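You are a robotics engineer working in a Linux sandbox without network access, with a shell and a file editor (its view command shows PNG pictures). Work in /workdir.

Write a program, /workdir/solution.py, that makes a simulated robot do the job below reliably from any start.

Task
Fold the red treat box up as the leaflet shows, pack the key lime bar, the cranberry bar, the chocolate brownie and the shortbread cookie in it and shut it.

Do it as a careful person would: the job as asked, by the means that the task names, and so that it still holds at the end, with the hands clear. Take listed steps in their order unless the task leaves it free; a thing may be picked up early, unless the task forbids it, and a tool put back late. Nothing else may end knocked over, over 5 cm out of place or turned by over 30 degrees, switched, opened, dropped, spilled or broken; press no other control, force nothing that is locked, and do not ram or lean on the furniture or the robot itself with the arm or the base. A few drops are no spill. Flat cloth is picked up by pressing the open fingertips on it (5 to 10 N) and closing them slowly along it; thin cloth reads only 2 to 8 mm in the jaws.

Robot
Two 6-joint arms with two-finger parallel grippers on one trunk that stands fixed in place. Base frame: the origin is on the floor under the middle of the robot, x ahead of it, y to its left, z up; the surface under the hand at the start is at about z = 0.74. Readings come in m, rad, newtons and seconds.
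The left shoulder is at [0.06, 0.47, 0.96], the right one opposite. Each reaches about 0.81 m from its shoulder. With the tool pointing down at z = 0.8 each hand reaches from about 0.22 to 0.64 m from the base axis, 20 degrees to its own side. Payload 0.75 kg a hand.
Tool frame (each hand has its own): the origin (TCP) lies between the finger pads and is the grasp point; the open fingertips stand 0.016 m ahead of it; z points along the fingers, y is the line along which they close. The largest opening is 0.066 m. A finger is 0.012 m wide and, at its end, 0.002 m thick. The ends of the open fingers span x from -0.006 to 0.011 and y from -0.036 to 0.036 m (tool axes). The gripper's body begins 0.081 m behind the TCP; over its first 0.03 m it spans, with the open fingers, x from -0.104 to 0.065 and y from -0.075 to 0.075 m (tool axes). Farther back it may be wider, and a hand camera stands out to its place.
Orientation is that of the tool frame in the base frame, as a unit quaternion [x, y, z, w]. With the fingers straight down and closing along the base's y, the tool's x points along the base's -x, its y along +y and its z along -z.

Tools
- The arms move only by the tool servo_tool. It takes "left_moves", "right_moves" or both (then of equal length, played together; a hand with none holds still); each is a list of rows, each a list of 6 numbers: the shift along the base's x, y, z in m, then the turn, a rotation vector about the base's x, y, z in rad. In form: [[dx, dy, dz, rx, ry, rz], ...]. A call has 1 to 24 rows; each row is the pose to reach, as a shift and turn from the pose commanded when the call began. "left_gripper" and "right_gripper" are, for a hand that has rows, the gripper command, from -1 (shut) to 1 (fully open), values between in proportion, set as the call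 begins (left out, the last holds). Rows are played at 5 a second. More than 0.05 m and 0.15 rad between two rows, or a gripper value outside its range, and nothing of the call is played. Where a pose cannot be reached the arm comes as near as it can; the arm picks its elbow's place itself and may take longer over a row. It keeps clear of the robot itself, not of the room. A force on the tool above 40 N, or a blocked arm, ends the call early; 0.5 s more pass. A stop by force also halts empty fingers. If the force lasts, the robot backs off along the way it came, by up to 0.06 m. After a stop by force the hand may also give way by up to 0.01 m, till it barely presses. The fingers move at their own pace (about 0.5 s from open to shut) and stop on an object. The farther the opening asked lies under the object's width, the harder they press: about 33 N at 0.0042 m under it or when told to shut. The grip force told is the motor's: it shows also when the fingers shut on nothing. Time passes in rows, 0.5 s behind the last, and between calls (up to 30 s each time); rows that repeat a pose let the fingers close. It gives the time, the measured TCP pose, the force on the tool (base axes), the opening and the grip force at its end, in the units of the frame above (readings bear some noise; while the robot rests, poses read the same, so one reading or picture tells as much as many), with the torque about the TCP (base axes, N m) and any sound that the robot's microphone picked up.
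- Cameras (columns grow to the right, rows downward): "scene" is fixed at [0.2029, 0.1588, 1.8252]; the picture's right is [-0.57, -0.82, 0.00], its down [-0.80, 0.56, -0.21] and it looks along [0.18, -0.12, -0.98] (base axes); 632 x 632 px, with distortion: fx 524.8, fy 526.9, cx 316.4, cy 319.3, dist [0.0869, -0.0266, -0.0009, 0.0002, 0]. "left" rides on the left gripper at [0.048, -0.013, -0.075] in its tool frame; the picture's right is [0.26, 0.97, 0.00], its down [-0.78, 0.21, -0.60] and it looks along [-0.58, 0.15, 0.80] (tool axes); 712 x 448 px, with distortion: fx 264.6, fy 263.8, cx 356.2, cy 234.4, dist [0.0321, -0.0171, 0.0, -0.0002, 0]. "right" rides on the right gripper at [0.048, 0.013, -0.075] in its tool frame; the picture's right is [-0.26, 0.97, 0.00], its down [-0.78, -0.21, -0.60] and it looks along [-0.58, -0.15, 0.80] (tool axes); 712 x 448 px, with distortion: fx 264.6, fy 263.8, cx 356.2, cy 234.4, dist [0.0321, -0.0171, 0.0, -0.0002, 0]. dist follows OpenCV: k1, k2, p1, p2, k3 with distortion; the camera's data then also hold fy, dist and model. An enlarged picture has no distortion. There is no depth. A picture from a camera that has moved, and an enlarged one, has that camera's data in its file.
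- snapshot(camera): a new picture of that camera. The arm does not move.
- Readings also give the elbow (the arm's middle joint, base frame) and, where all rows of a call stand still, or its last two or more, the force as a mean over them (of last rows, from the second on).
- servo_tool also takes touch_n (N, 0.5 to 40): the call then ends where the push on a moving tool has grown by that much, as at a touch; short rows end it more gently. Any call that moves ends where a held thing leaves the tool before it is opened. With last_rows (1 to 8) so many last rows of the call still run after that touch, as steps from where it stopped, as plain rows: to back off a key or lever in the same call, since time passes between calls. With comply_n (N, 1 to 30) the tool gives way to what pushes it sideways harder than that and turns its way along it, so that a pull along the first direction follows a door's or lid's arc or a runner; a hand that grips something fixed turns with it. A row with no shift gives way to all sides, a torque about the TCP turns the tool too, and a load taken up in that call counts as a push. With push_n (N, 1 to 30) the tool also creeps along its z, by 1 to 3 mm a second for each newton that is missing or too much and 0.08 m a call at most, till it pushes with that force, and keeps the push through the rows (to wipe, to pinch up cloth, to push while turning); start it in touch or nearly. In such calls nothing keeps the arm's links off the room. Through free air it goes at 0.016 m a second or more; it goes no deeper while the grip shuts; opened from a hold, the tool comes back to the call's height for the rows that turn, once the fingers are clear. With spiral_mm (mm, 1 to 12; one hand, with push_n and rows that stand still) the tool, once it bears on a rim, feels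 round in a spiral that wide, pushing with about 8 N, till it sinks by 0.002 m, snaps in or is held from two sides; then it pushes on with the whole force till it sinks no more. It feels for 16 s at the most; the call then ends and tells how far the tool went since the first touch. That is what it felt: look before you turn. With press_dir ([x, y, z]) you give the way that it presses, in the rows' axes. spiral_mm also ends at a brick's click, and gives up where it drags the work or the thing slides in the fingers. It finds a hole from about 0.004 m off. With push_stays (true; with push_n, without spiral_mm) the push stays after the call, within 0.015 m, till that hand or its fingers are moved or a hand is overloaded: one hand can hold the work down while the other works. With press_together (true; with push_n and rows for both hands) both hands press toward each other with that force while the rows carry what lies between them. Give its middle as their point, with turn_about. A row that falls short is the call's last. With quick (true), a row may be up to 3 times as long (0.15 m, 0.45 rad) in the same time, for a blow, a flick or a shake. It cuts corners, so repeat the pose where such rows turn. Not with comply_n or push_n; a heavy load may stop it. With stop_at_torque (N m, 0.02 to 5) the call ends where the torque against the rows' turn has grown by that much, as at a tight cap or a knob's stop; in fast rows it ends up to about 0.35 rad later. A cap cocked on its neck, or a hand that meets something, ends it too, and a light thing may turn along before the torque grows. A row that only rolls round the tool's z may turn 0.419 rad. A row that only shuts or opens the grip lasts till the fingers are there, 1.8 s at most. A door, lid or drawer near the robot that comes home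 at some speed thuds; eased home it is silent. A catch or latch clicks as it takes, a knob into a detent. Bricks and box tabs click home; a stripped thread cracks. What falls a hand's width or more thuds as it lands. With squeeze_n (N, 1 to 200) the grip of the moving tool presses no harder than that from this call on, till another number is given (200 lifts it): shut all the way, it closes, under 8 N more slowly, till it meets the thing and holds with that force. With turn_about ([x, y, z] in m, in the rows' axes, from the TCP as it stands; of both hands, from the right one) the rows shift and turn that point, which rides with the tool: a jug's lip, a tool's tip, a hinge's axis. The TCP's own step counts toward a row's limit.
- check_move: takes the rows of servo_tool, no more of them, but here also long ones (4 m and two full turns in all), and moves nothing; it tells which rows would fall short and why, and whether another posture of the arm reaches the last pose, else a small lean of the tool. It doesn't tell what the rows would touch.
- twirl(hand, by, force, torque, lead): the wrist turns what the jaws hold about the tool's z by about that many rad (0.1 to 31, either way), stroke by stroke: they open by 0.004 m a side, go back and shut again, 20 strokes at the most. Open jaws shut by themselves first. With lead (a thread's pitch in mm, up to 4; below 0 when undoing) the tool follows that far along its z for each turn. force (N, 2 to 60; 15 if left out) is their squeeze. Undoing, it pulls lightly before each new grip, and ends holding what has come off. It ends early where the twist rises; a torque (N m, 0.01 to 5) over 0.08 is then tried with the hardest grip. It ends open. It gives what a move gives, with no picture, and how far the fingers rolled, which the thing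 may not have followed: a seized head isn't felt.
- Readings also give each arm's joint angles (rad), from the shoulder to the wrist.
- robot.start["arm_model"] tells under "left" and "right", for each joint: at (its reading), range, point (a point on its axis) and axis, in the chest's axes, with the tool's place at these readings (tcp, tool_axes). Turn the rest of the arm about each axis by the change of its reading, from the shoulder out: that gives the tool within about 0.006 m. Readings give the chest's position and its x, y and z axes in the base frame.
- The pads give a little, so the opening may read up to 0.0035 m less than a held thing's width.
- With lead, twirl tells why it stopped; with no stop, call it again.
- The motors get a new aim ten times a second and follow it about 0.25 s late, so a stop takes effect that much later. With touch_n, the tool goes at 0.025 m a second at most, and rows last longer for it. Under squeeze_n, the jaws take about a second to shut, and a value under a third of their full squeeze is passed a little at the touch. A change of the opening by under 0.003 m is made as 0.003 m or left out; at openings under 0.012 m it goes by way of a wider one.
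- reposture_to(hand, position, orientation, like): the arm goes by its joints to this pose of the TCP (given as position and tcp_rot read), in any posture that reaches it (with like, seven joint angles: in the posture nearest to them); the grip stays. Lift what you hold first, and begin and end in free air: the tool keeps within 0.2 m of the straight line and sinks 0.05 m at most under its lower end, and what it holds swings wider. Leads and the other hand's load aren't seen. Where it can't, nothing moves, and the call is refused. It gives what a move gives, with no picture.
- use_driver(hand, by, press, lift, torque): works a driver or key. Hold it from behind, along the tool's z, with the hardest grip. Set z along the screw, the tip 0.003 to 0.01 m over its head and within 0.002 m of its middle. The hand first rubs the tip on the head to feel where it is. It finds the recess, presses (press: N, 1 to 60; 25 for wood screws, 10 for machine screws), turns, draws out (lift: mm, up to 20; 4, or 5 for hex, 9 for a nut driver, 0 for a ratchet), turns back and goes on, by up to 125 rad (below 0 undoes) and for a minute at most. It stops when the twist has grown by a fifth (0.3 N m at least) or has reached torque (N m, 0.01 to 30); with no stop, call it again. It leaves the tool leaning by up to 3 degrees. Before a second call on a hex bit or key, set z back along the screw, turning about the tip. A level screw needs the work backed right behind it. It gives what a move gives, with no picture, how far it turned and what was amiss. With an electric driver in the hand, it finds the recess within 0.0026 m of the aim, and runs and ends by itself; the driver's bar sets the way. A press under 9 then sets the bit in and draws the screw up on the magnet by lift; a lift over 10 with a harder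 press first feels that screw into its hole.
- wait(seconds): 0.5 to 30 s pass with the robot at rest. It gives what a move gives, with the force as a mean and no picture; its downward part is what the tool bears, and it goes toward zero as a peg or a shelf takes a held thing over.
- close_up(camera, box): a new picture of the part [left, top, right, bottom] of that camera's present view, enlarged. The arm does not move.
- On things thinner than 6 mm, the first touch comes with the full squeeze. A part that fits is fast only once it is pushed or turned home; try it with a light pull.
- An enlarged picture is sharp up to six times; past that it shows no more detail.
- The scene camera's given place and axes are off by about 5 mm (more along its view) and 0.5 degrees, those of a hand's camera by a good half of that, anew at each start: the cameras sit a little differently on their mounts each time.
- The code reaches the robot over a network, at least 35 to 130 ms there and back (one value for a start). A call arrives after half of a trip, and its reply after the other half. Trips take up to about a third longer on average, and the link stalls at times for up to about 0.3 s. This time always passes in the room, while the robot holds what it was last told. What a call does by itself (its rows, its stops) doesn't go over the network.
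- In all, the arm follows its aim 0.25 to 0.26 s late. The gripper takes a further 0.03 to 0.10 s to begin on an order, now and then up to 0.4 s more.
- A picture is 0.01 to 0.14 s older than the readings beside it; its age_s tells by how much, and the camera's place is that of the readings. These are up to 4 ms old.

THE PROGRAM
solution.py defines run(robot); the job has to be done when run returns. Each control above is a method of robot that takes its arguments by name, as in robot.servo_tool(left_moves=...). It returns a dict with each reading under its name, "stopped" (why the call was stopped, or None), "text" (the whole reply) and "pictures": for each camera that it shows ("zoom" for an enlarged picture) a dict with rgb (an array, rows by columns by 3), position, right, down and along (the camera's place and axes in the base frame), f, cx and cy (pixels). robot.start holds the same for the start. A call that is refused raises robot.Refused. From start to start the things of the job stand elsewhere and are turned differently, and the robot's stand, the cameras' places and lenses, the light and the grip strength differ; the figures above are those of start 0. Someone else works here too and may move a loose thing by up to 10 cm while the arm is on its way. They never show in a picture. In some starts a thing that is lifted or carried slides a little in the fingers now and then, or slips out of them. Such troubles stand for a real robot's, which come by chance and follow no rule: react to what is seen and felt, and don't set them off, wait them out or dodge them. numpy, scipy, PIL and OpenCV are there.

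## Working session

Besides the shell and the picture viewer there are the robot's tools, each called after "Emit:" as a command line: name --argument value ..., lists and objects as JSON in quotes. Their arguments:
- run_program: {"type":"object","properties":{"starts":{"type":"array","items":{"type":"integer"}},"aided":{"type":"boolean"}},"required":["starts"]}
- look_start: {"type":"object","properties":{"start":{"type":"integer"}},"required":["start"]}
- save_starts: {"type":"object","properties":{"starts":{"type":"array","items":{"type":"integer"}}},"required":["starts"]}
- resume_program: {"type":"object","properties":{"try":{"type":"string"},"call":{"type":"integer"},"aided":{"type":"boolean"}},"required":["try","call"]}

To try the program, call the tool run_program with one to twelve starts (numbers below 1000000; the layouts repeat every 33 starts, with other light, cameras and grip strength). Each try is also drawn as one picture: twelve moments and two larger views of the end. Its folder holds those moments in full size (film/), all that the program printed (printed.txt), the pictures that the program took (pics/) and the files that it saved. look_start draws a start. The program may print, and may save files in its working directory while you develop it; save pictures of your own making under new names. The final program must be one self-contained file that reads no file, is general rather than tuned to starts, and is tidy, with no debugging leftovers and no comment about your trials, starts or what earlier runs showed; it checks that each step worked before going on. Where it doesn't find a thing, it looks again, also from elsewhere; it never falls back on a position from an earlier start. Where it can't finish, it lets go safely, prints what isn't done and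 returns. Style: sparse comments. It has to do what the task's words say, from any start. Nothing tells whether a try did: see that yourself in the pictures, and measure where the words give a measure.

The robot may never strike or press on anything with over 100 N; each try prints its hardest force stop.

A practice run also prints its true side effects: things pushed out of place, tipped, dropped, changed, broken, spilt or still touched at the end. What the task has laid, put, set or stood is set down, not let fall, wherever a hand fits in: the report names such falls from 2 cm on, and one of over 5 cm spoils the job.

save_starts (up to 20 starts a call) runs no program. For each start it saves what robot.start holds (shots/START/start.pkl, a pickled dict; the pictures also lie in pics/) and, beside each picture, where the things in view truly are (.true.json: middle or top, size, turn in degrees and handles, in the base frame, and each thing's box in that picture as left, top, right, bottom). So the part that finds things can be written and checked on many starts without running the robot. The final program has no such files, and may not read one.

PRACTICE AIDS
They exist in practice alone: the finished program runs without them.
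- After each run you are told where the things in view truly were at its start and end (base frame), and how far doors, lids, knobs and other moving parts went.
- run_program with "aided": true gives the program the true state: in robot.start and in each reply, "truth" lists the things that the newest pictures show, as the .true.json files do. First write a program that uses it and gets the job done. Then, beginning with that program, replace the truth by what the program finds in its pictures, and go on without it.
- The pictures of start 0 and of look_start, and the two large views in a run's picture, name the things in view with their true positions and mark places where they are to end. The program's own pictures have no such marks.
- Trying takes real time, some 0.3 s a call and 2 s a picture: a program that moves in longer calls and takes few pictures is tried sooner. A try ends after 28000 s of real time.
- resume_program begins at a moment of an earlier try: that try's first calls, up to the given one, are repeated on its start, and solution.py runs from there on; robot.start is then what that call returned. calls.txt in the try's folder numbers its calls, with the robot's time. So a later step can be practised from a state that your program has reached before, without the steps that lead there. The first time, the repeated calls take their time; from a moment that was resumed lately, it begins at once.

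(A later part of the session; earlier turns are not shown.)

```bash
cd /workdir; cat lib/dev.py exp/full.py; cat tools/log.sh tools/sub.py; tools/log.sh 057_start16 "SHUT THE"
```

```text
# ---- dev only
import pickle, sys, os, time, traceback
np.set_printoptions(precision=4, suppress=True, linewidth=200)
LOG = []; VIEWS = []; J = []
TRUE = {'near side':'right side','far side':'left side','near front ear':'right front ear','far front ear':'left front ear','near back ear':'right back ear','far back ear':'left back ear','front':'front wall','top':'wall top','inner':'inner wall','back':'back wall','lid':'lid','flap':'lid flap','near wing':'right lid wing','far wing':'left lid wing'}
def sh(n): return ''.join(w[0] for w in n.split()) if ' ' in n else n
def out(*a):
    with open('dev.txt', 'a') as f: _print(*a, file=f)
_print = print
def print(*a): _print(*a); out('   !!', *a)
class Spy:
    def __init__(s, robot):
        s.robot = robot; s.start = robot.start; s.Refused = robot.Refused; s.n = 0; s.off = np.zeros(3); s.dyaw = 0; s.truth = {}; s.clock = robot.start.get('clock', 0); s.note(robot.start)
    def note(s, r):
        s.clock = r.get('clock', s.clock)
        for t in r.get('truth') or []: s.truth[t['name']] = dict(t, n=s.n)
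    def __getattr__(s, name):
        def call(**kw):
            try: r = getattr(s.robot, name)(**kw)
            except s.Refused as e: out('   refused', name, str(e)[:150]); raise
            s.n += 1; s.note(r)
            if r.get('heard') or r.get('stopped'): out(f'   c{s.n} t{s.clock:.0f}', r.get('heard') or '', r.get('stopped') or '')
            LOG.append((name, kw, {k: v for k, v in r.items() if k != 'pictures'})); return r
        return call
def save(): pickle.dump(LOG, open('log.pkl', 'wb')); pickle.dump(VIEWS, open('views.pkl', 'wb'))
def pack_(v):
    if isinstance(v, Box): return ('Box', v.p, v.R, dict(v.angles))
    if isinstance(v, Treat): return ('Treat', v.name, v.p, v.yaw)
    return v
def checkpoint(j, name):
    spy = j.body.robot
    pickle.dump(dict(box=pack_(j.box), treats=[pack_(t) for t in j.treats.values()], arms={h: a.__dict__ for h, a in j.body.arms.items()}, n=spy.n, off=spy.off, dyaw=spy.dyaw, clicks=j.body.clicks, table=j.table, extra={k: v for k, v in j.__dict__.items() if k not in ('body', 'box', 'treats', 'views', 'table')}), open(f'ck_{name}.pkl', 'wb')); out(f'[ck {name}: call {spy.n}]')
def restore(robot, run, name):
    d = pickle.load(open(f'/workdir/runs/{run}/ck_{name}.pkl', 'rb')); spy = Spy(robot); spy.n, spy.off, spy.dyaw = d['n'], d['off'], d['dyaw']
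    j = Job.__new__(Job); j.packed = set(); j.__dict__.update(d.get('extra', {})); j.box = Box(*d['box'][1:]); j.treats = {t[1]: Treat(*t[1:]) for t in d['treats']}; j.views = []; j.table = d['table']
    j.body = b = Body.__new__(Body); b.robot = spy; b.arms = {}; b.reply = robot.start; b.clicks = d['clicks']
    for h, v in d['arms'].items(): a = b.arms[h] = Arm.__new__(Arm); a.__dict__.update(v)
    J[:] = [j]; j.views = [j.view(h) for h in HANDS]; return j
def ang(j, n, age=2):
    spy = j.body.robot; t = spy.truth.get('red treat box ' + TRUE[n]); return t['now'] if t and t['n'] > spy.n - age else np.nan
def tr(j, age=2):
    spy = j.body.robot; o = ' '.join(f"{sh(n)}={ang(j,n,age):.0f}" for n in TRUE if abs(ang(j,n,age)) > 1.5); t = spy.truth.get('red treat box')
    if t and t['n'] > spy.n - age:
        e = j.box.local(np.array(t['centre']) + spy.off); o += f" err({e[0]:.0f},{e[1]:.0f},{(t['yaw'] + spy.dyaw - np.degrees(j.box.yaw) + 180) % 360 - 180:.1f})" + (f" tilt{t['tilt']}" if t['tilt'] else '')
    return o
def loc(j, h, f=0): a = j.body[h].actual(); return j.box.local(a.p + f*a.R[:,1]*j.body[h].opening/2).round(0)
def zm(j, x=0, y=0, size=0.33, z=0):
    sc = J[1] if len(J) > 1 else J.append(View(j.body.look('scene'))) or J[1]
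    P = j.box.at(x, y, z); c = sc.project(P); w = sc.picture['f'] * size / 2 / np.linalg.norm(P - sc.p)
    return j.view('scene', np.clip([c[0]-w, c[1]-w, c[0]+w, c[1]+w], 0, 631))
def say(j, tag, h, look=True):
    a = j.body[h]
    if look: zm(j, 0, 40, 0.45, 30)
    out('    ', tag, f'w{a.opening*1000:.1f}', loc(j,h), 'e', ((a.actual().p-a.goal().p)@j.box.R*1000).round(0), 'F', (a.felt@j.box.R).round(0), tr(j, 1))
def hook_(cls, name, after):
    f = getattr(cls, name)
    def g(s, *a, **k):
        r = f(s, *a, **k)
        try: after(s, r, *a, **k)
        except RuntimeError: raise
        except Exception as e: out('hook error', name, repr(e))
        return r
    setattr(cls, name, g)
def stamp(j): return f'c{j.body.robot.n} t{j.body.robot.clock:.0f}'
def _view(j, v, camera, part=None):
    spy = j.body.robot; VIEWS.append(dict(n=spy.n, camera=camera, p=v.p.copy(), R=v.R.copy(), lens={k: x for k, x in v.picture.items() if k != 'rgb'}, box=pack_(j.box), who=sys._getframe(2).f_code.co_name, truth={k: t for k, t in spy.truth.items() if t['n'] >= spy.n}, off=spy.off))
def _locate(j, r):
    spy = j.body.robot; t = spy.truth.get('red treat box')
    if t and not spy.off.any(): spy.off = j.box.p - t['centre']; spy.dyaw = np.degrees(j.box.yaw) - t['yaw']; out('  offset', spy.off)
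    d = PLACE.local(j.box.p); out('  ', stamp(j), f'box({d[0]:.0f},{d[1]:.0f},{np.degrees(j.box.yaw)-180:.1f}) mm{mismatch(j.views, j.box):.3f} [{j.box.angles["near side"]:.0f},{j.box.angles["far side"]:.0f}]', tr(j))
    if t and t['n'] > spy.n - 2 and np.linalg.norm((np.array(t['centre']) + spy.off - j.box.p)[:2]) > 0.02: raise RuntimeError('box mislocated')
hook_(Bench, 'view', _view); hook_(Bench, 'locate', _locate)
hook_(Bench, 'survey', lambda j, r: out(stamp(j), 'survey', j.box.p, np.degrees(j.box.yaw).round(1)))
hook_(Bench, 'calibrate', lambda j, r, h: out(stamp(j), 'calibrate', h, r, CAL[0].round(1), np.degrees(j.body[h].offsets).round(1), (j.body[h].shift * 1000).round(0)))
CAL = [np.zeros(0)]; hook_(Arm, 'calibrate', lambda a, r, s: CAL.__setitem__(0, r))
_gauge = gauge
def gauge(views, box, name, low, high):
    r = _gauge(views, box, name, low, high); out('    gauge', sh(name), r); return r
_seam = gauge_ear
def gauge_ear(views, box, name):
    r = _seam(views, box, name); out('    seam', sh(name), r[0], f'{r[1]:.2f}'); return r
_find = find_treat
def find_treat(view, name, box, *a, **k):
    t, s = _find(view, name, box, *a, **k); spy = J[0].body.robot; T = spy.truth.get(name); per = 90 if 'brow' in name else 180
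    e = f" err{((t.p - T['centre'] - spy.off)[:2] * 1000).round(0)} {0 if t.round else (np.degrees(t.yaw) - T['yaw'] + per/2) % per - per/2:.0f}" if T and T['n'] >= spy.n else ''
    if s > 0.1 or e or a: out(f'    c{spy.n} see', name[:3], f'{s:.2f}', t.p[:2].round(3), e)
    return t, s
hook_(Folding, 'prise', lambda j, r, h, c, *a: out('    prise', c.name, r, ' '.join(f"{l[2][h + '_gripper_width'] * 1000:.0f}/{l[2][h + '_grip_force']:.0f}/{l[2][h + '_force'][2]:.0f}" for l in LOG[-9:-2] if l[0] in ('servo_tool', 'wait'))))
hook_(Packing, 'plan', lambda j, r, h, t, goal, *a: out('    plan', h, t.name[:3], t.p[:2].round(3), '->', goal[:2].round(3), r and (r[0], round(np.degrees(r[1])))))
hook_(Body, 'grip', lambda b, r, h, o, f, *a: f < 8 and out(f'    c{b.robot.n} grip w{b[h].opening*1000:.1f} g{b.reply[h + "_grip_force"]}'))
_attempt = Bench.attempt; NCK = [0]
def attempt(j, what, *a, **k):
    checkpoint(j, str(j.body.robot.n)); out(stamp(j), what.upper()); _attempt(j, what, *a, **k)
Bench.attempt = attempt
_stand = Bench.stand_back
STAGES = ('get_ready', 'fold_sides', 'fold_ears', 'fold_front', 'fold_lid', 'fold_back', 'pack', 'shut')
def stages(j, first='get_ready', last='shut'):
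    try:
        for s in STAGES[STAGES.index(first):STAGES.index(last) + 1]:
            if s != first: checkpoint(j, s)
            getattr(j, s)()
        _print('DONE', last, stamp(j))
    except Trouble as e: print('STOPPED', s, e); j.stand_back()
    except Exception: out(traceback.format_exc()); _print(traceback.format_exc()[-100:])
    finally: save()
def fresh(robot):
    j = Job(Spy(robot)); J[:] = [j]; return j
def peek(j, h, tag, *names):
    a = j.body[h]; j.view(h); g = j.body.reply[h + '_grip_force']
    if any(np.isnan(ang(j, n, 1)) for n in names): zm(j, 0, 40, 0.45, 30)
    t = j.body.robot.truth.get('red treat box'); e = j.box.local(np.array(t['centre']) + j.body.robot.off)
    out('  ', tag, f'w{a.opening*1000:.1f} g{g}', loc(j,h,-1), loc(j,h,1), 'e', ((a.actual().p-a.goal().p)@j.box.R*1000).round(0), 'F', (a.felt@j.box.R).round(0), ' '.join(f'{sh(n)}={ang(j,n,2):.1f}' for n in names), f"box({e[0]:.0f},{e[1]:.0f},{(t['yaw'] + j.body.robot.dyaw - np.degrees(j.box.yaw) + 180) % 360 - 180:.1f})")
WATCH = []
def watch(method, *names):
    cls = Folding if hasattr(Folding, method) else Packing; f = getattr(cls, method)
    def g(s, *a, **k):
        WATCH.append((method, names))
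        try: return f(s, *a, **k)
        finally: WATCH.pop()
    setattr(cls, method, g)
def _watched(b, r, *a, **k):
    if not WATCH or not WATCH[-1][1]: return
    j = J[0]; hands = [h for h in HANDS if a and isinstance(a[0], dict) and h in a[0]] or WATCHED[:1]
    if not hands or sys._getframe(2).f_code.co_name == 'open': return
    WATCHED[:] = hands; method, names = WATCH[-1]; peek(j, hands[0], f'c{b.robot.n} {method[:9]} {hands[0][0]}', *names)
WATCHED = []; hook_(Body, 'play', _watched); hook_(Body, 'wait', _watched)
for m in ('raise_front', 'roll_front'): watch(m, 'front', 'top', 'inner', 'near side', 'far side')
for m in ('swing_lid', 'tuck_flap'): watch(m, 'back', 'lid', 'flap', 'near wing', 'far wing')
if os.getcwd().endswith(('start2', 'start9')):
    _seat = Folding.seat_tabs; SAB = [1]
    def seat_tabs(j):
        if not SAB: return _seat(j)
        SAB.clear(); out('   SABOTAGE'); j.body.move(left=[j.body["left"].goal().pressing((0, 0, 0))]); j.body.open("left", 0.066); j.lift("left", height=0.09)
    Folding.seat_tabs = seat_tabs
def run(robot): stages(fresh(robot))
#!/bin/bash
# log.sh RUN [from-regex] : compact dev log
grep -v '^\[ck' /workdir/runs/$1/dev.txt | sed -n "/${2:-.}/,\$p" | grep -v 'see ... 0\.[0]\|^  File\|^    [a-z~]*[ ^~]*$' | cut -c1-${3:-150}
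def sub(f,a,b):
    f=f if '/' in f else [x for x in __import__('glob').glob('/workdir/lib/*.py') if x.split('/')[-1].startswith(f)][0]
    s=open(f).read(); assert s.count(a)==1,(f,a,s.count(a)); open(f,'w').write(s.replace(a,b))
def cut(f,a,b,new):
    """replace from the start of a up to (not including) b"""
    f=f if '/' in f else [x for x in __import__('glob').glob('/workdir/lib/*.py') if x.split('/')[-1].startswith(f)][0]
    s=open(f).read(); assert s.count(a)==1,(f,a,s.count(a)); i=s.index(a); k=s.index(b,i+1) if b else len(s); open(f,'w').write(s[:i]+new+s[k:])
c475 t833 SHUT THE LID
   c478 swing_lid l w0.0 g25.5 [  2. -76.  50.] [  2. -76.  50.] e [ 2. -1. -2.] F [-2. -0. 14.] back=39.3 lid=nan flap=nan nw=nan fw=nan box(-1,0,-0.
   c484 swing_lid r w0.0 g26.0 [  2.  73. 148.] [  2.  73. 148.] e [ 2. -2. -1.] F [8. 7. 1.] back=nan lid=6.5 flap=67.4 nw=86.9 fw=100.6 box(-1,0,-0.
   c487 swing_lid r w0.0 g25.2 [  2.   0. 108.] [  2.   0. 108.] e [ 2. -1. -2.] F [7. 8. 3.] back=90.5 lid=54.5 flap=67.4 nw=87.0 fw=100.6 box(-1,0,-
   c489 swing_lid l w0.0 g26.5 [  -0. -117.   88.] [  -0. -117.   88.] e [-0. -2.  1.] F [-6.  3. -5.] back=90.5 lid=55.1 flap=67.4 nw=87.0 fw=100.6 b
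   c491 tuck_flap l w24.9 g0.2 [  2. -46. 139.] [  2. -64. 121.] e [ 2.  0. -2.] F [-0.  0.  4.] back=90.5 lid=56.8 flap=67.6 nw=87.1 fw=100.6 box(-1,
   c493 tuck_flap r w0.0 g26.0 [ 1. 87. 39.] [ 1. 87. 39.] e [ 1. -1. -2.] F [7. 6. 3.] back=90.5 lid=56.9 flap=67.9 nw=87.1 fw=100.6 box(-1,0,-0.2)
   c495 tuck_flap l w24.8 g0.0 [ -2. -46. 130.] [ -2. -69. 120.] e [-2. -4. -1.] F [ 7. -8.  3.] back=87.6 lid=60.1 flap=70.5 nw=87.1 fw=100.6 box(-2,
   c497 tuck_flap l w24.9 g0.1 [ -5. -65.  75.] [ -5. -83.  58.] e [-5. -8.  0.] F [-9.  1. -4.] back=87.6 lid=82.1 flap=63.0 nw=87.5 fw=99.5 box(-4,3
   c500 tuck_flap l w25.1 g0.4 [  0. -56.  73.] [  0. -81.  73.] e [ 0.  1. -1.] F [ 7. -6.  2.] back=90.5 lid=79.5 flap=62.1 nw=87.5 fw=nan box(-3,2,
   c503 tuck_flap l w24.6 g0.1 [ -3. -54.  54.] [ -2. -78.  54.] e [-3. -2.  3.] F [ 6. -8.  9.] back=89.6 lid=88.3 flap=18.1 nw=87.6 fw=nan box(-3,2,
   c506 tuck_flap l w24.6 g0.1 [ -3. -54.  51.] [ -3. -78.  51.] e [-3. -1.  0.] F [ 3. -3. 10.] back=88.8 lid=89.9 flap=3.1 nw=87.7 fw=nan box(-3,2,-
   c509 tuck_flap l w24.8 g0.0 [ -3. -53.  51.] [ -3. -78.  51.] e [-3. -1.  0.] F [ 1. -3. 11.] back=88.8 lid=90.0 flap=3.1 nw=87.7 fw=nan box(-3,2,-
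   c512 tuck_flap r w0.0 g25.7 [ -3. 115.  50.] [ -3. 115.  50.] e [-3.  0. -1.] F [-8. -5. -5.] back=88.4 lid=90.4 flap=3.1 nw=87.7 fw=nan box(-3,2,-
   c515 tuck_flap l w25.0 g0.1 [ -3. -53. 123.] [ -3. -78. 123.] e [-0.  0.  2.] F [ 0.  1. -4.] back=83.8 lid=67.8 flap=24.6 nw=87.7 fw=nan box(-3,2,
   c518 tuck_flap r w0.0 g25.7 [ -1. 166. 120.] [ -1. 166. 120.] e [-1.  1. -1.] F [-6. -4. -5.] back=83.8 lid=67.6 flap=25.3 nw=87.7 fw=99.5 box(-3,2
   c525 t883 box(-14,4,-0.5) mm0.151 [95,92] ns=89 fs=90 nfe=90 ffe=90 front=89 top=90 inner=89 lid=53 flap=26 err(0,-1,0.3)
    gauge lid 0
c525 t883 SLIDE THE BOX INTO PLACE
   c534 t895 box(-2,-2,-0.2) mm0.123 [95,92] ns=89 fs=90 nfe=90 ffe=90 front=89 top=90 inner=89 lid=52 flap=26 err(-1,-0,0.0)
   c537 swing_lid l w0.0 g25.6 [  3. -74.  48.] [  3. -74.  48.] e [ 3.  1. -4.] F [-1.  2. 13.] back=48.5 lid=nan flap=nan nw=nan fw=nan box(-1,-0,0.
   c542 swing_lid r w0.0 g22.7 [  3.  72. 150.] [  3.  72. 150.] e [ 3. -3.  0.] F [5. 7. 2.] back=nan lid=55.3 flap=26.3 nw=87.7 fw=99.4 box(-1,-0,0.
   c545 swing_lid r w0.0 g22.7 [-16.   3. 131.] [-16.   3. 131.] e [-16.   2.  21.] F [ 5. 11. 13.] back=nan lid=60.9 flap=26.3 nw=87.4 fw=100.3 box(-
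   c548 swing_lid l w0.0 g25.6 [   1. -116.   86.] [   1. -116.   86.] e [ 1. -1. -1.] F [-7.  3. -4.] back=66.1 lid=60.3 flap=26.3 nw=86.5 fw=100.4 b
   c550 tuck_flap l w25.0 g0.1 [  1. -47. 138.] [  1. -65. 121.] e [ 1. -1. -2.] F [0. 1. 3.] back=67.2 lid=59.7 flap=18.4 nw=85.9 fw=100.4 box(-15,-3
   c552 tuck_flap r w0.0 g23.3 [ 2. 87. 40.] [ 2. 87. 40.] e [ 2. -1. -1.] F [6. 6. 4.] back=52.3 lid=55.0 flap=22.3 nw=85.8 fw=nan box(-14,-36,9.0)
   c555 tuck_flap l w25.0 g0.1 [  2. -43. 128.] [  2. -66. 118.] e [ 2. -0. -2.] F [ 7. -5. -0.] back=52.3 lid=55.0 flap=22.3 nw=85.8 fw=100.4 box(-14
   c557 tuck_flap l w25.0 g0.1 [  3. -58.  74.] [  3. -76.  56.] e [ 3. -1. -2.] F [-6.  4. -6.] back=52.4 lid=55.0 flap=nan nw=85.8 fw=nan box(-14,-3
   c560 tuck_flap l w25.0 g0.1 [  2. -56.  72.] [  2. -81.  72.] e [ 2.  1. -2.] F [ 7. -6.  1.] back=52.4 lid=55.0 flap=nan nw=85.8 fw=nan box(-14,-3
   c563 tuck_flap l w25.0 g0.0 [ -1. -52.  50.] [ -1. -77.  50.] e [-1.  0. -1.] F [ 4. -3.  4.] back=52.4 lid=55.0 flap=nan nw=85.8 fw=nan box(-14,-3
   c566 tuck_flap l w25.0 g0.0 [ -1. -52.  49.] [ -1. -77.  49.] e [-1.  0. -2.] F [ 1. -3.  2.] back=52.4 lid=55.0 flap=nan nw=85.8 fw=nan box(-14,-3
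   c569 tuck_flap r w0.0 g22.7 [ -4. 117.  54.] [ -4. 117.  54.] e [-4.  2.  3.] F [-8. -5. -4.] back=52.4 lid=55.0 flap=nan nw=85.8 fw=nan box(-14,-3
   c572 tuck_flap l w25.0 g0.1 [ -1. -51. 120.] [ -1. -76. 120.] e [0. 1. 0.] F [ 0.  0. -4.] back=50.4 lid=53.0 flap=22.3 nw=85.8 fw=100.4 box(-14,-3
   c574 tuck_flap r w0.0 g23.2 [  1. 167. 121.] [  1. 167. 121.] e [ 1.  2. -0.] F [-6. -4. -6.] back=nan lid=53.0 flap=22.3 nw=85.8 fw=100.4 box(-14,
   c582 t945 box(-16,-39,8.8) mm0.157 [95,93] ns=89 fs=90 ffe=90 front=89 top=90 inner=89 flap=22 nw=86 fw=100 err(-0,1,0.1)
    gauge lid 0
c582 t945 SLIDE THE BOX INTO PLACE
   c591 t959 box(-15,-8,9.3) mm0.139 [94,93] ns=89 fs=90 ffe=90 front=89 top=90 inner=89 lid=51 flap=22 nw=86 err(0,0,0.5)
   c600 t972 box(-8,-6,9.5) mm0.120 [94,94] ns=89 fs=90 ffe=90 front=89 top=90 inner=89 lid=50 flap=22 nw=86 err(-0,1,0.3)
   c609 t984 box(-9,-2,9.2) mm0.120 [94,93] ns=89 fs=90 ffe=90 front=89 top=90 inner=89 lid=50 flap=22 nw=86 err(1,0,0.7)
   c618 t996 box(-6,-3,9.6) mm0.120 [94,94] ns=89 fs=90 ffe=90 front=89 top=90 inner=89 lid=50 flap=22 nw=86 err(1,1,0.2)
   !! shut the lid: could not slide the box into place
   c620 t996 box(-6,-3,9.7) mm0.122 [94,94] ns=89 fs=90 ffe=90 front=89 top=90 inner=89 lid=50 flap=22 nw=86 err(1,1,0.1)
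    gauge lid 0
c620 t996 SLIDE THE BOX INTO PLACE
   c629 t1009 box(-6,-3,9.3) mm0.120 [94,94] ns=89 fs=90 ffe=90 front=89 top=90 inner=89 lid=50 flap=22 nw=86 err(0,-0,0.6)
   c638 t1021 box(-6,-3,9.0) mm0.120 [94,93] ns=89 fs=90 nfe=90 ffe=90 front=89 top=90 inner=89 lid=50 flap=22 nw=86 err(0,0,0.8)
   c647 t1033 box(-6,-3,9.2) mm0.122 [93,94] ns=89 fs=90 nfe=90 ffe=90 front=89 top=90 inner=89 lid=50 flap=22 nw=86 err(0,0,0.6)
   c656 t1045 box(-5,-3,9.0) mm0.122 [93,94] ns=89 fs=90 ffe=90 front=89 top=90 inner=89 lid=50 flap=22 nw=86 err(1,0,0.8)
   !! shut the lid: could not slide the box into place
   c658 t1045 box(-5,-3,9.1) mm0.120 [93,94] ns=89 fs=90 ffe=90 front=89 top=90 inner=89 lid=50 flap=22 nw=86 err(1,1,0.8)
    gauge lid 0
   !! STOPPED shut could not shut the lid
```

```bash
cd /workdir; tools/log.sh 057_start9 "SHUT THE" 200; echo; tools/log.sh 057_start10 "SHUT THE" 200; for s in 1 4 5; do tools/log.sh 056_start$s "SHUT THE" 200; done
```

```text
c521 t931 SHUT THE LID
   c524 swing_lid l w0.0 g22.9 [  4. -74.  48.] [  4. -74.  48.] e [ 4.  1. -4.] F [-1.  0. 12.] back=38.7 lid=-0.4 flap=68.4 nw=nan fw=nan box(-2,-1,0.4)
   c530 swing_lid r w0.0 g23.5 [  0.  74. 149.] [  0.  74. 149.] e [ 0. -1. -1.] F [7. 8. 1.] back=89.9 lid=6.0 flap=68.4 nw=86.7 fw=102.0 box(-2,-1,0.4)
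   c532 swing_lid r w0.0 g22.6 [  2.  -1. 108.] [  2.  -1. 108.] e [ 2. -1. -1.] F [ 7. 10.  4.] back=90.5 lid=54.4 flap=68.4 nw=87.1 fw=102.0 box(-2,-1,0.4)
   c534 swing_lid l w0.0 g22.9 [   1. -116.   87.] [   1. -116.   87.] e [ 1. -1. -0.] F [-7.  3. -5.] back=90.5 lid=54.5 flap=68.4 nw=87.1 fw=102.0 box(-1,-2,0.4)
   c536 tuck_flap l w25.0 g0.0 [  1. -47. 139.] [  1. -64. 122.] e [ 1. -0. -2.] F [-0.  1.  4.] back=90.5 lid=56.6 flap=69.2 nw=87.1 fw=102.0 box(-1,-2,0.4)
   c538 tuck_flap r w0.0 g22.6 [ 0. 88. 41.] [ 0. 88. 41.] e [ 0.  0. -0.] F [6. 7. 3.] back=90.5 lid=56.7 flap=69.4 nw=87.1 fw=102.0 box(-1,-2,0.4)
   c540 tuck_flap l w25.2 g0.3 [ -0. -42. 129.] [ -0. -65. 119.] e [-0. -0. -1.] F [ 7. -6.  1.] back=89.6 lid=57.2 flap=71.5 nw=87.1 fw=102.0 box(-2,-1,0.4)
   c542 tuck_flap l w25.0 g0.1 [  3. -58.  74.] [  3. -76.  57.] e [ 3. -1. -1.] F [-7.  4. -5.] back=90.0 lid=79.4 flap=95.9 nw=87.5 fw=102.0 box(1,-3,1.4)
   c544 tuck_flap l w25.0 g0.1 [  1. -56.  72.] [  1. -81.  72.] e [ 1.  1. -2.] F [ 6. -6.  1.] back=89.6 lid=80.4 flap=95.3 nw=87.6 fw=102.0 box(1,-3,1.4)
   c546 tuck_flap l w25.0 g0.1 [ -1. -55.  48.] [ -1. -80.  48.] e [-1. -3. -3.] F [ 6. -6.  4.] back=89.4 lid=90.8 flap=89.2 nw=nan fw=102.0 box(1,-3,1.4)
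   c549 tuck_flap l w25.2 g0.2 [ -1. -54.  48.] [ -1. -79.  49.] e [-1. -2. -3.] F [ 3. -4.  4.] back=89.4 lid=90.8 flap=89.2 nw=nan fw=102.0 box(1,-3,1.4)
   c552 tuck_flap r w0.0 g22.9 [ -0. 115.  51.] [ -0. 115.  51.] e [-0.  1. -0.] F [-6. -6. -5.] back=89.0 lid=91.2 flap=88.7 nw=nan fw=102.0 box(1,-3,1.4)
   c555 tuck_flap l w25.0 g0.2 [ -3. -54. 119.] [ -3. -79. 119.] e [-1. -1.  1.] F [-1.  2. -5.] back=87.4 lid=91.9 flap=87.6 nw=nan fw=102.0 box(1,-3,1.4)
   c558 tuck_flap r w0.0 g22.9 [  0. 166. 120.] [  0. 166. 120.] e [ 0.  2. -1.] F [-6. -5. -4.] back=87.4 lid=91.9 flap=87.6 nw=87.7 fw=102.0 box(1,-3,1.4)
   c565 t983 box(-5,-16,0.1) mm0.081 [96,94] ns=89 fs=89 front=89 top=91 inner=88 back=87 lid=92 flap=88 nw=88 fw=102 err(-1,0,0.3)
    gauge lid 105

c470 t849 SHUT THE LID
   c473 swing_lid l w0.0 g26.0 [  4. -75.  49.] [  4. -75.  49.] e [ 4. -0. -3.] F [-1.  1. 16.] back=40.1 lid=nan flap=nan nw=nan fw=nan box(-0,-0,-0.6)
   c479 swing_lid r w0.0 g24.5 [  2.  73. 149.] [  2.  73. 149.] e [ 2. -2. -1.] F [10.  7.  1.] back=nan lid=7.0 flap=68.2 nw=87.0 fw=98.2 box(-0,-0,-0.6)
   c482 swing_lid r w0.0 g24.7 [  1.   0. 107.] [  1.   0. 107.] e [ 1. -1. -3.] F [ 9. 10.  2.] back=90.5 lid=55.6 flap=68.2 nw=87.0 fw=98.2 box(-0,-0,-0.6)
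   c484 swing_lid l w0.0 g26.2 [   1. -116.   86.] [   1. -116.   86.] e [ 1. -1. -1.] F [-7.  3. -4.] back=90.5 lid=55.9 flap=68.2 nw=87.0 fw=98.2 box(-0,-0,-0.6)
   c486 tuck_flap l w25.0 g0.1 [  2. -47. 138.] [  2. -65. 120.] e [ 2. -1. -3.] F [-1.  1.  3.] back=90.5 lid=56.1 flap=68.2 nw=87.0 fw=98.2 box(-0,-0,-0.6)
   c488 tuck_flap r w0.0 g24.5 [ 1. 87. 40.] [ 1. 87. 40.] e [ 1. -1. -1.] F [9. 6. 4.] back=90.5 lid=55.3 flap=69.1 nw=87.0 fw=98.2 box(-0,-0,-0.6)
   c490 tuck_flap l w24.7 g0.2 [ -2. -46. 130.] [ -2. -69. 120.] e [-2. -4. -1.] F [ 6. -9.  3.] back=86.9 lid=58.9 flap=75.3 nw=87.0 fw=98.2 box(-2,-0,-0.6)
   c492 tuck_flap l w24.8 g0.1 [ -2. -62.  75.] [ -2. -80.  57.] e [-2. -4. -1.] F [-6.  2. -5.] back=88.0 lid=79.4 flap=113.0 nw=87.3 fw=97.2 box(-3,2,0.4)
   c494 tuck_flap l w24.5 g0.0 [ -5. -65.  71.] [ -5. -90.  72.] e [-5. -8. -3.] F [  6. -10.   2.] back=86.4 lid=82.7 flap=91.6 nw=87.3 fw=97.2 box(-6,2,1.4)
   c496 tuck_flap l w23.9 g0.0 [ -6. -66.  46.] [ -6. -90.  46.] e [ -6. -13.  -5.] F [  5. -11.   3.] back=87.3 lid=91.4 flap=88.0 nw=87.6 fw=97.0 box(-8,5,1.4)
   c499 tuck_flap l w24.0 g0.2 [ -7. -66.  45.] [ -6. -90.  46.] e [ -7. -13.  -5.] F [  4. -10.   3.] back=87.3 lid=91.6 flap=87.9 nw=87.6 fw=nan box(-8,5,1.4)
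   c502 tuck_flap r w0.0 g25.1 [ -1. 115.  52.] [ -1. 115.  52.] e [-1.  0.  1.] F [-9. -4. -5.] back=87.3 lid=91.6 flap=87.9 nw=87.6 fw=nan box(-3,17,3.4)
   c505 tuck_flap l w25.0 g0.0 [ -1. -53. 117.] [ -2. -78. 117.] e [-2.  1.  1.] F [-4.  3. -4.] back=87.1 lid=89.2 flap=89.5 nw=87.6 fw=nan box(-3,17,2.4)
   c508 tuck_flap r w0.0 g24.6 [ -0. 166. 120.] [ -0. 166. 120.] e [-0.  2. -1.] F [-7. -5. -5.] back=87.1 lid=89.2 flap=89.5 nw=87.6 fw=nan box(-3,17,2.4)
   c516 t898 box(-13,8,7.7) mm0.114 [92,95] ns=89 fs=90 ffe=90 front=89 top=84 inner=96 lid=89 flap=90 nw=88 err(-0,0,-0.3)
    gauge lid 90
c524 t886 SHUT THE LID
   c527 swing_lid l w0.0 g22.1 [  3. -75.  48.] [  3. -75.  48.] e [ 3.  0. -4.] F [-1.  2. 12.] back=39.6 lid=-0.2 flap=68.6 nw=nan fw=nan box(0,-0,0.5)
   c532 swing_lid r w0.0 g21.9 [  1.  74. 149.] [  1.  74. 149.] e [ 1. -1. -0.] F [8. 8. 2.] back=90.0 lid=6.0 flap=68.6 nw=87.0 fw=97.3 box(0,-0,0.5)
   c534 swing_lid r w0.0 g21.4 [  1.  -1. 109.] [  1.  -1. 109.] e [ 1. -1. -1.] F [7. 9. 4.] back=90.5 lid=54.2 flap=68.6 nw=87.3 fw=97.3 box(0,-1,0.5)
   c536 swing_lid l w0.0 g22.2 [  -2. -115.   88.] [  -2. -115.   88.] e [-2. -0.  1.] F [-7.  3. -4.] back=90.5 lid=54.4 flap=68.5 nw=87.4 fw=97.3 box(1,-1,0.5)
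   c538 tuck_flap l w24.8 g0.1 [ -1. -47. 139.] [ -1. -64. 122.] e [-1. -1. -1.] F [-2.  1.  5.] back=90.5 lid=57.1 flap=69.0 nw=87.4 fw=97.3 box(1,-1,0.5)
   c540 tuck_flap r w0.0 g21.8 [ 0. 88. 41.] [ 0. 88. 41.] e [ 0.  0. -0.] F [7. 6. 4.] back=90.5 lid=57.2 flap=69.2 nw=87.4 fw=97.3 box(1,-1,0.5)
   c542 tuck_flap l w25.2 g0.1 [  0. -43. 129.] [  0. -66. 119.] e [ 0. -1. -2.] F [ 7. -7.  1.] back=89.7 lid=57.4 flap=71.0 nw=87.4 fw=97.3 box(1,-1,0.5)
   c544 tuck_flap l w25.0 g0.1 [  2. -59.  75.] [  2. -76.  57.] e [ 2. -1. -1.] F [-6.  4. -4.] back=90.5 lid=79.0 flap=96.5 nw=87.6 fw=97.3 box(3,-3,1.5)
   c546 tuck_flap l w25.0 g0.1 [  1. -57.  72.] [  1. -82.  72.] e [ 1.  0. -2.] F [ 7. -8.  1.] back=89.7 lid=80.7 flap=95.3 nw=87.7 fw=97.3 box(3,-3,1.5)
   c548 tuck_flap l w25.0 g0.0 [ -1. -54.  48.] [ -1. -79.  48.] e [-1. -2. -3.] F [ 7. -9.  3.] back=89.4 lid=90.8 flap=89.2 nw=nan fw=97.3 box(3,-3,1.5)
   c551 tuck_flap l w25.2 g0.1 [ -1. -53.  48.] [ -1. -78.  48.] e [-1. -1. -3.] F [ 4. -5.  4.] back=89.4 lid=90.8 flap=89.2 nw=nan fw=97.2 box(3,-3,1.5)
   c554 tuck_flap r w0.0 g22.3 [ -2. 115.  50.] [ -2. 115.  50.] e [-2.  1. -1.] F [-8. -5. -6.] back=88.6 lid=91.6 flap=88.2 nw=nan fw=97.2 box(3,-3,1.5)
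   c557 tuck_flap l w25.0 g0.1 [ -1. -53. 118.] [ -1. -78. 118.] e [1. 0. 0.] F [ 0. -0. -5.] back=87.4 lid=92.9 flap=86.7 nw=nan fw=97.2 box(3,-3,1.5)
   c560 tuck_flap r w0.0 g21.7 [  0. 166. 122.] [  0. 166. 122.] e [0. 1. 1.] F [-7. -4. -5.] back=87.4 lid=92.9 flap=86.7 nw=87.8 fw=97.2 box(3,-3,1.5)
   c567 t936 box(-1,-5,4.4) mm0.088 [95,95] fs=90 front=89 top=93 inner=86 lid=93 flap=87 nw=88 fw=97 err(2,-1,0.2)
    gauge lid 93
c571 t997 SHUT THE LID
   c574 swing_lid l w0.0 g25.4 [  3. -74.  49.] [  3. -74.  49.] e [ 3.  1. -3.] F [ 0.  1. 13.] back=38.8 lid=nan flap=nan nw=nan fw=nan box(-5,-2,-0.7)
   c579 swing_lid r w0.0 g22.0 [  3.  73. 148.] [  3.  73. 148.] e [ 3. -1. -1.] F [7. 8. 1.] back=90.0 lid=5.9 flap=69.8 nw=86.7 fw=97.0 box(-5,-2,-0.7)
   c581 swing_lid r w0.0 g22.6 [  2.   0. 107.] [  2.   0. 107.] e [ 2. -0. -2.] F [ 8. 10.  3.] back=90.5 lid=53.7 flap=69.8 nw=87.5 fw=97.0 box(-5,-2,-0.7)
   c583 swing_lid l w0.0 g25.8 [   0. -116.   87.] [   0. -116.   87.] e [ 0. -1. -0.] F [-7.  2. -5.] back=90.5 lid=53.8 flap=69.8 nw=87.5 fw=97.0 box(-4,-3,0.3)
   c585 tuck_flap l w24.8 g0.1 [  0. -48. 139.] [  1. -65. 122.] e [ 1. -1. -2.] F [-2.  1.  4.] back=90.5 lid=57.1 flap=70.7 nw=87.5 fw=97.0 box(-4,-3,0.3)
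   c587 tuck_flap r w0.0 g23.0 [ 2. 87. 39.] [ 2. 87. 39.] e [ 2. -0. -2.] F [7. 7. 4.] back=90.5 lid=57.3 flap=71.0 nw=87.5 fw=97.0 box(-4,-3,0.3)
   c589 tuck_flap l w25.2 g0.6 [ -0. -43. 129.] [ -0. -66. 119.] e [-0. -1. -2.] F [ 7. -6.  1.] back=89.3 lid=58.3 flap=70.9 nw=87.5 fw=97.0 box(-4,-3,0.3)
   c591 tuck_flap l w23.8 g0.0 [  2. -59.  74.] [  2. -76.  57.] e [ 2. -1. -1.] F [-8.  3. -4.] back=90.5 lid=80.0 flap=96.3 nw=87.7 fw=97.0 box(-3,-6,0.3)
   c593 tuck_flap l w23.8 g0.0 [  2. -57.  72.] [  1. -81.  72.] e [ 1.  0. -2.] F [ 6. -7.  2.] back=90.2 lid=81.0 flap=95.7 nw=87.7 fw=97.0 box(-3,-6,0.3)
   c595 tuck_flap l w23.8 g0.1 [ -2. -55.  50.] [ -2. -78.  50.] e [-2. -2. -1.] F [ 5. -7.  4.] back=89.9 lid=90.4 flap=89.7 nw=nan fw=96.9 box(-3,-6,0.3)
   c598 tuck_flap l w24.1 g1.0 [ -2. -54.  49.] [ -2. -78.  50.] e [-2. -2. -1.] F [ 4. -6.  4.] back=89.7 lid=90.6 flap=89.5 nw=nan fw=96.9 box(-3,-6,0.3)
   c601 tuck_flap r w0.0 g22.6 [ -3. 116.  53.] [ -3. 116.  53.] e [-3.  2.  2.] F [-8. -5. -5.] back=89.4 lid=90.9 flap=89.2 nw=nan fw=96.9 box(-3,-6,0.3)
   c604 tuck_flap l w23.8 g0.0 [ -2. -55. 120.] [ -2. -79. 120.] e [-0. -1.  0.] F [-0.  0. -5.] back=87.3 lid=92.0 flap=87.5 nw=nan fw=96.9 box(-3,-6,0.3)
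   c607 tuck_flap r w0.0 g23.1 [ -0. 165. 121.] [ -0. 165. 121.] e [-0.  1.  0.] F [-8. -5. -4.] back=87.3 lid=92.0 flap=87.5 nw=87.8 fw=96.9 box(-3,-6,0.3)
   c614 t1047 box(4,-6,1.7) mm0.099 [95,95] fs=90 front=89 top=94 inner=85 lid=92 flap=88 nw=88 fw=97 err(-4,-2,-0.9)
    gauge lid 93
c535 t933 SHUT THE LID
   c538 swing_lid l w0.0 g23.9 [  3. -75.  49.] [  3. -75.  49.] e [ 3. -0. -3.] F [-2.  1. 12.] back=39.2 lid=nan flap=66.4 nw=nan fw=nan box(-0,-1,-0.2)
   c543 swing_lid r w0.0 g25.2 [  3.  73. 147.] [  3.  73. 147.] e [ 3. -1. -2.] F [8. 8. 2.] back=90.0 lid=5.9 flap=66.4 nw=86.4 fw=100.7 box(-0,-1,-0.2)
   c545 swing_lid r w0.0 g26.2 [  2.  -0. 107.] [  2.  -0. 107.] e [ 2. -1. -3.] F [ 9. 10.  3.] back=90.5 lid=54.6 flap=66.4 nw=87.5 fw=100.7 box(-0,-2,-0.2)
   c547 swing_lid l w0.0 g24.1 [  -1. -117.   87.] [  -1. -117.   87.] e [-1. -2. -0.] F [-7.  3. -6.] back=90.5 lid=54.8 flap=66.4 nw=87.5 fw=100.7 box(1,-2,-0.2)
   c549 tuck_flap l w25.0 g0.0 [  0. -47. 139.] [  0. -65. 121.] e [ 0. -1. -2.] F [-2.  1.  4.] back=90.5 lid=58.2 flap=68.4 nw=87.5 fw=100.7 box(1,-2,-0.2)
   c551 tuck_flap r w0.0 g25.8 [ 2. 87. 39.] [ 2. 87. 39.] e [ 2. -0. -2.] F [8. 6. 4.] back=90.5 lid=58.5 flap=69.3 nw=87.5 fw=100.7 box(1,-2,-0.2)
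   c553 tuck_flap l w25.0 g0.0 [  1. -43. 128.] [  1. -66. 118.] e [ 1. -1. -2.] F [ 8. -7.  0.] back=89.6 lid=58.1 flap=72.8 nw=87.5 fw=100.7 box(1,-2,-0.2)
   c555 tuck_flap l w25.2 g0.3 [  0. -58.  76.] [  0. -76.  58.] e [ 0. -1.  0.] F [-7.  3. -1.] back=89.6 lid=79.7 flap=95.6 nw=87.7 fw=100.7 box(3,-4,0.8)
   c557 tuck_flap l w25.0 g0.6 [  2. -56.  73.] [  2. -81.  73.] e [ 2.  1. -1.] F [ 9. -8.  2.] back=89.1 lid=81.3 flap=94.6 nw=87.7 fw=100.7 box(3,-4,0.8)
   c559 tuck_flap l w25.0 g0.0 [ -1. -53.  49.] [ -0. -78.  49.] e [-1. -1. -2.] F [ 5. -7.  2.] back=88.8 lid=91.7 flap=88.2 nw=nan fw=100.7 box(3,-4,0.8)
   c562 tuck_flap l w25.0 g0.1 [ -1. -52.  48.] [ -1. -77.  49.] e [-1. -0. -3.] F [ 5. -5.  3.] back=88.6 lid=92.0 flap=87.9 nw=nan fw=100.7 box(3,-4,0.8)
   c565 tuck_flap r w0.0 g26.2 [ -1. 117.  50.] [ -1. 117.  50.] e [-1.  2. -1.] F [-9. -5. -6.] back=88.0 lid=92.6 flap=87.2 nw=nan fw=100.6 box(3,-4,0.8)
   c568 tuck_flap l w25.0 g0.1 [ -0. -50. 118.] [ -0. -75. 118.] e [ 0.  1. -1.] F [ 0. -0. -5.] back=87.5 lid=93.1 flap=86.5 nw=nan fw=100.6 box(3,-4,0.8)
   c571 tuck_flap r w0.0 g25.4 [ -2. 165. 121.] [ -2. 165. 121.] e [-2.  0. -0.] F [-8. -5. -5.] back=87.5 lid=93.1 flap=86.5 nw=87.8 fw=100.6 box(3,-4,0.8)
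   c578 t984 box(-2,-1,2.3) mm0.117 [97,92] ns=90 fs=90 front=89 top=94 inner=85 lid=93 flap=86 fw=101 err(-1,-0,0.0)
    gauge lid 105
```

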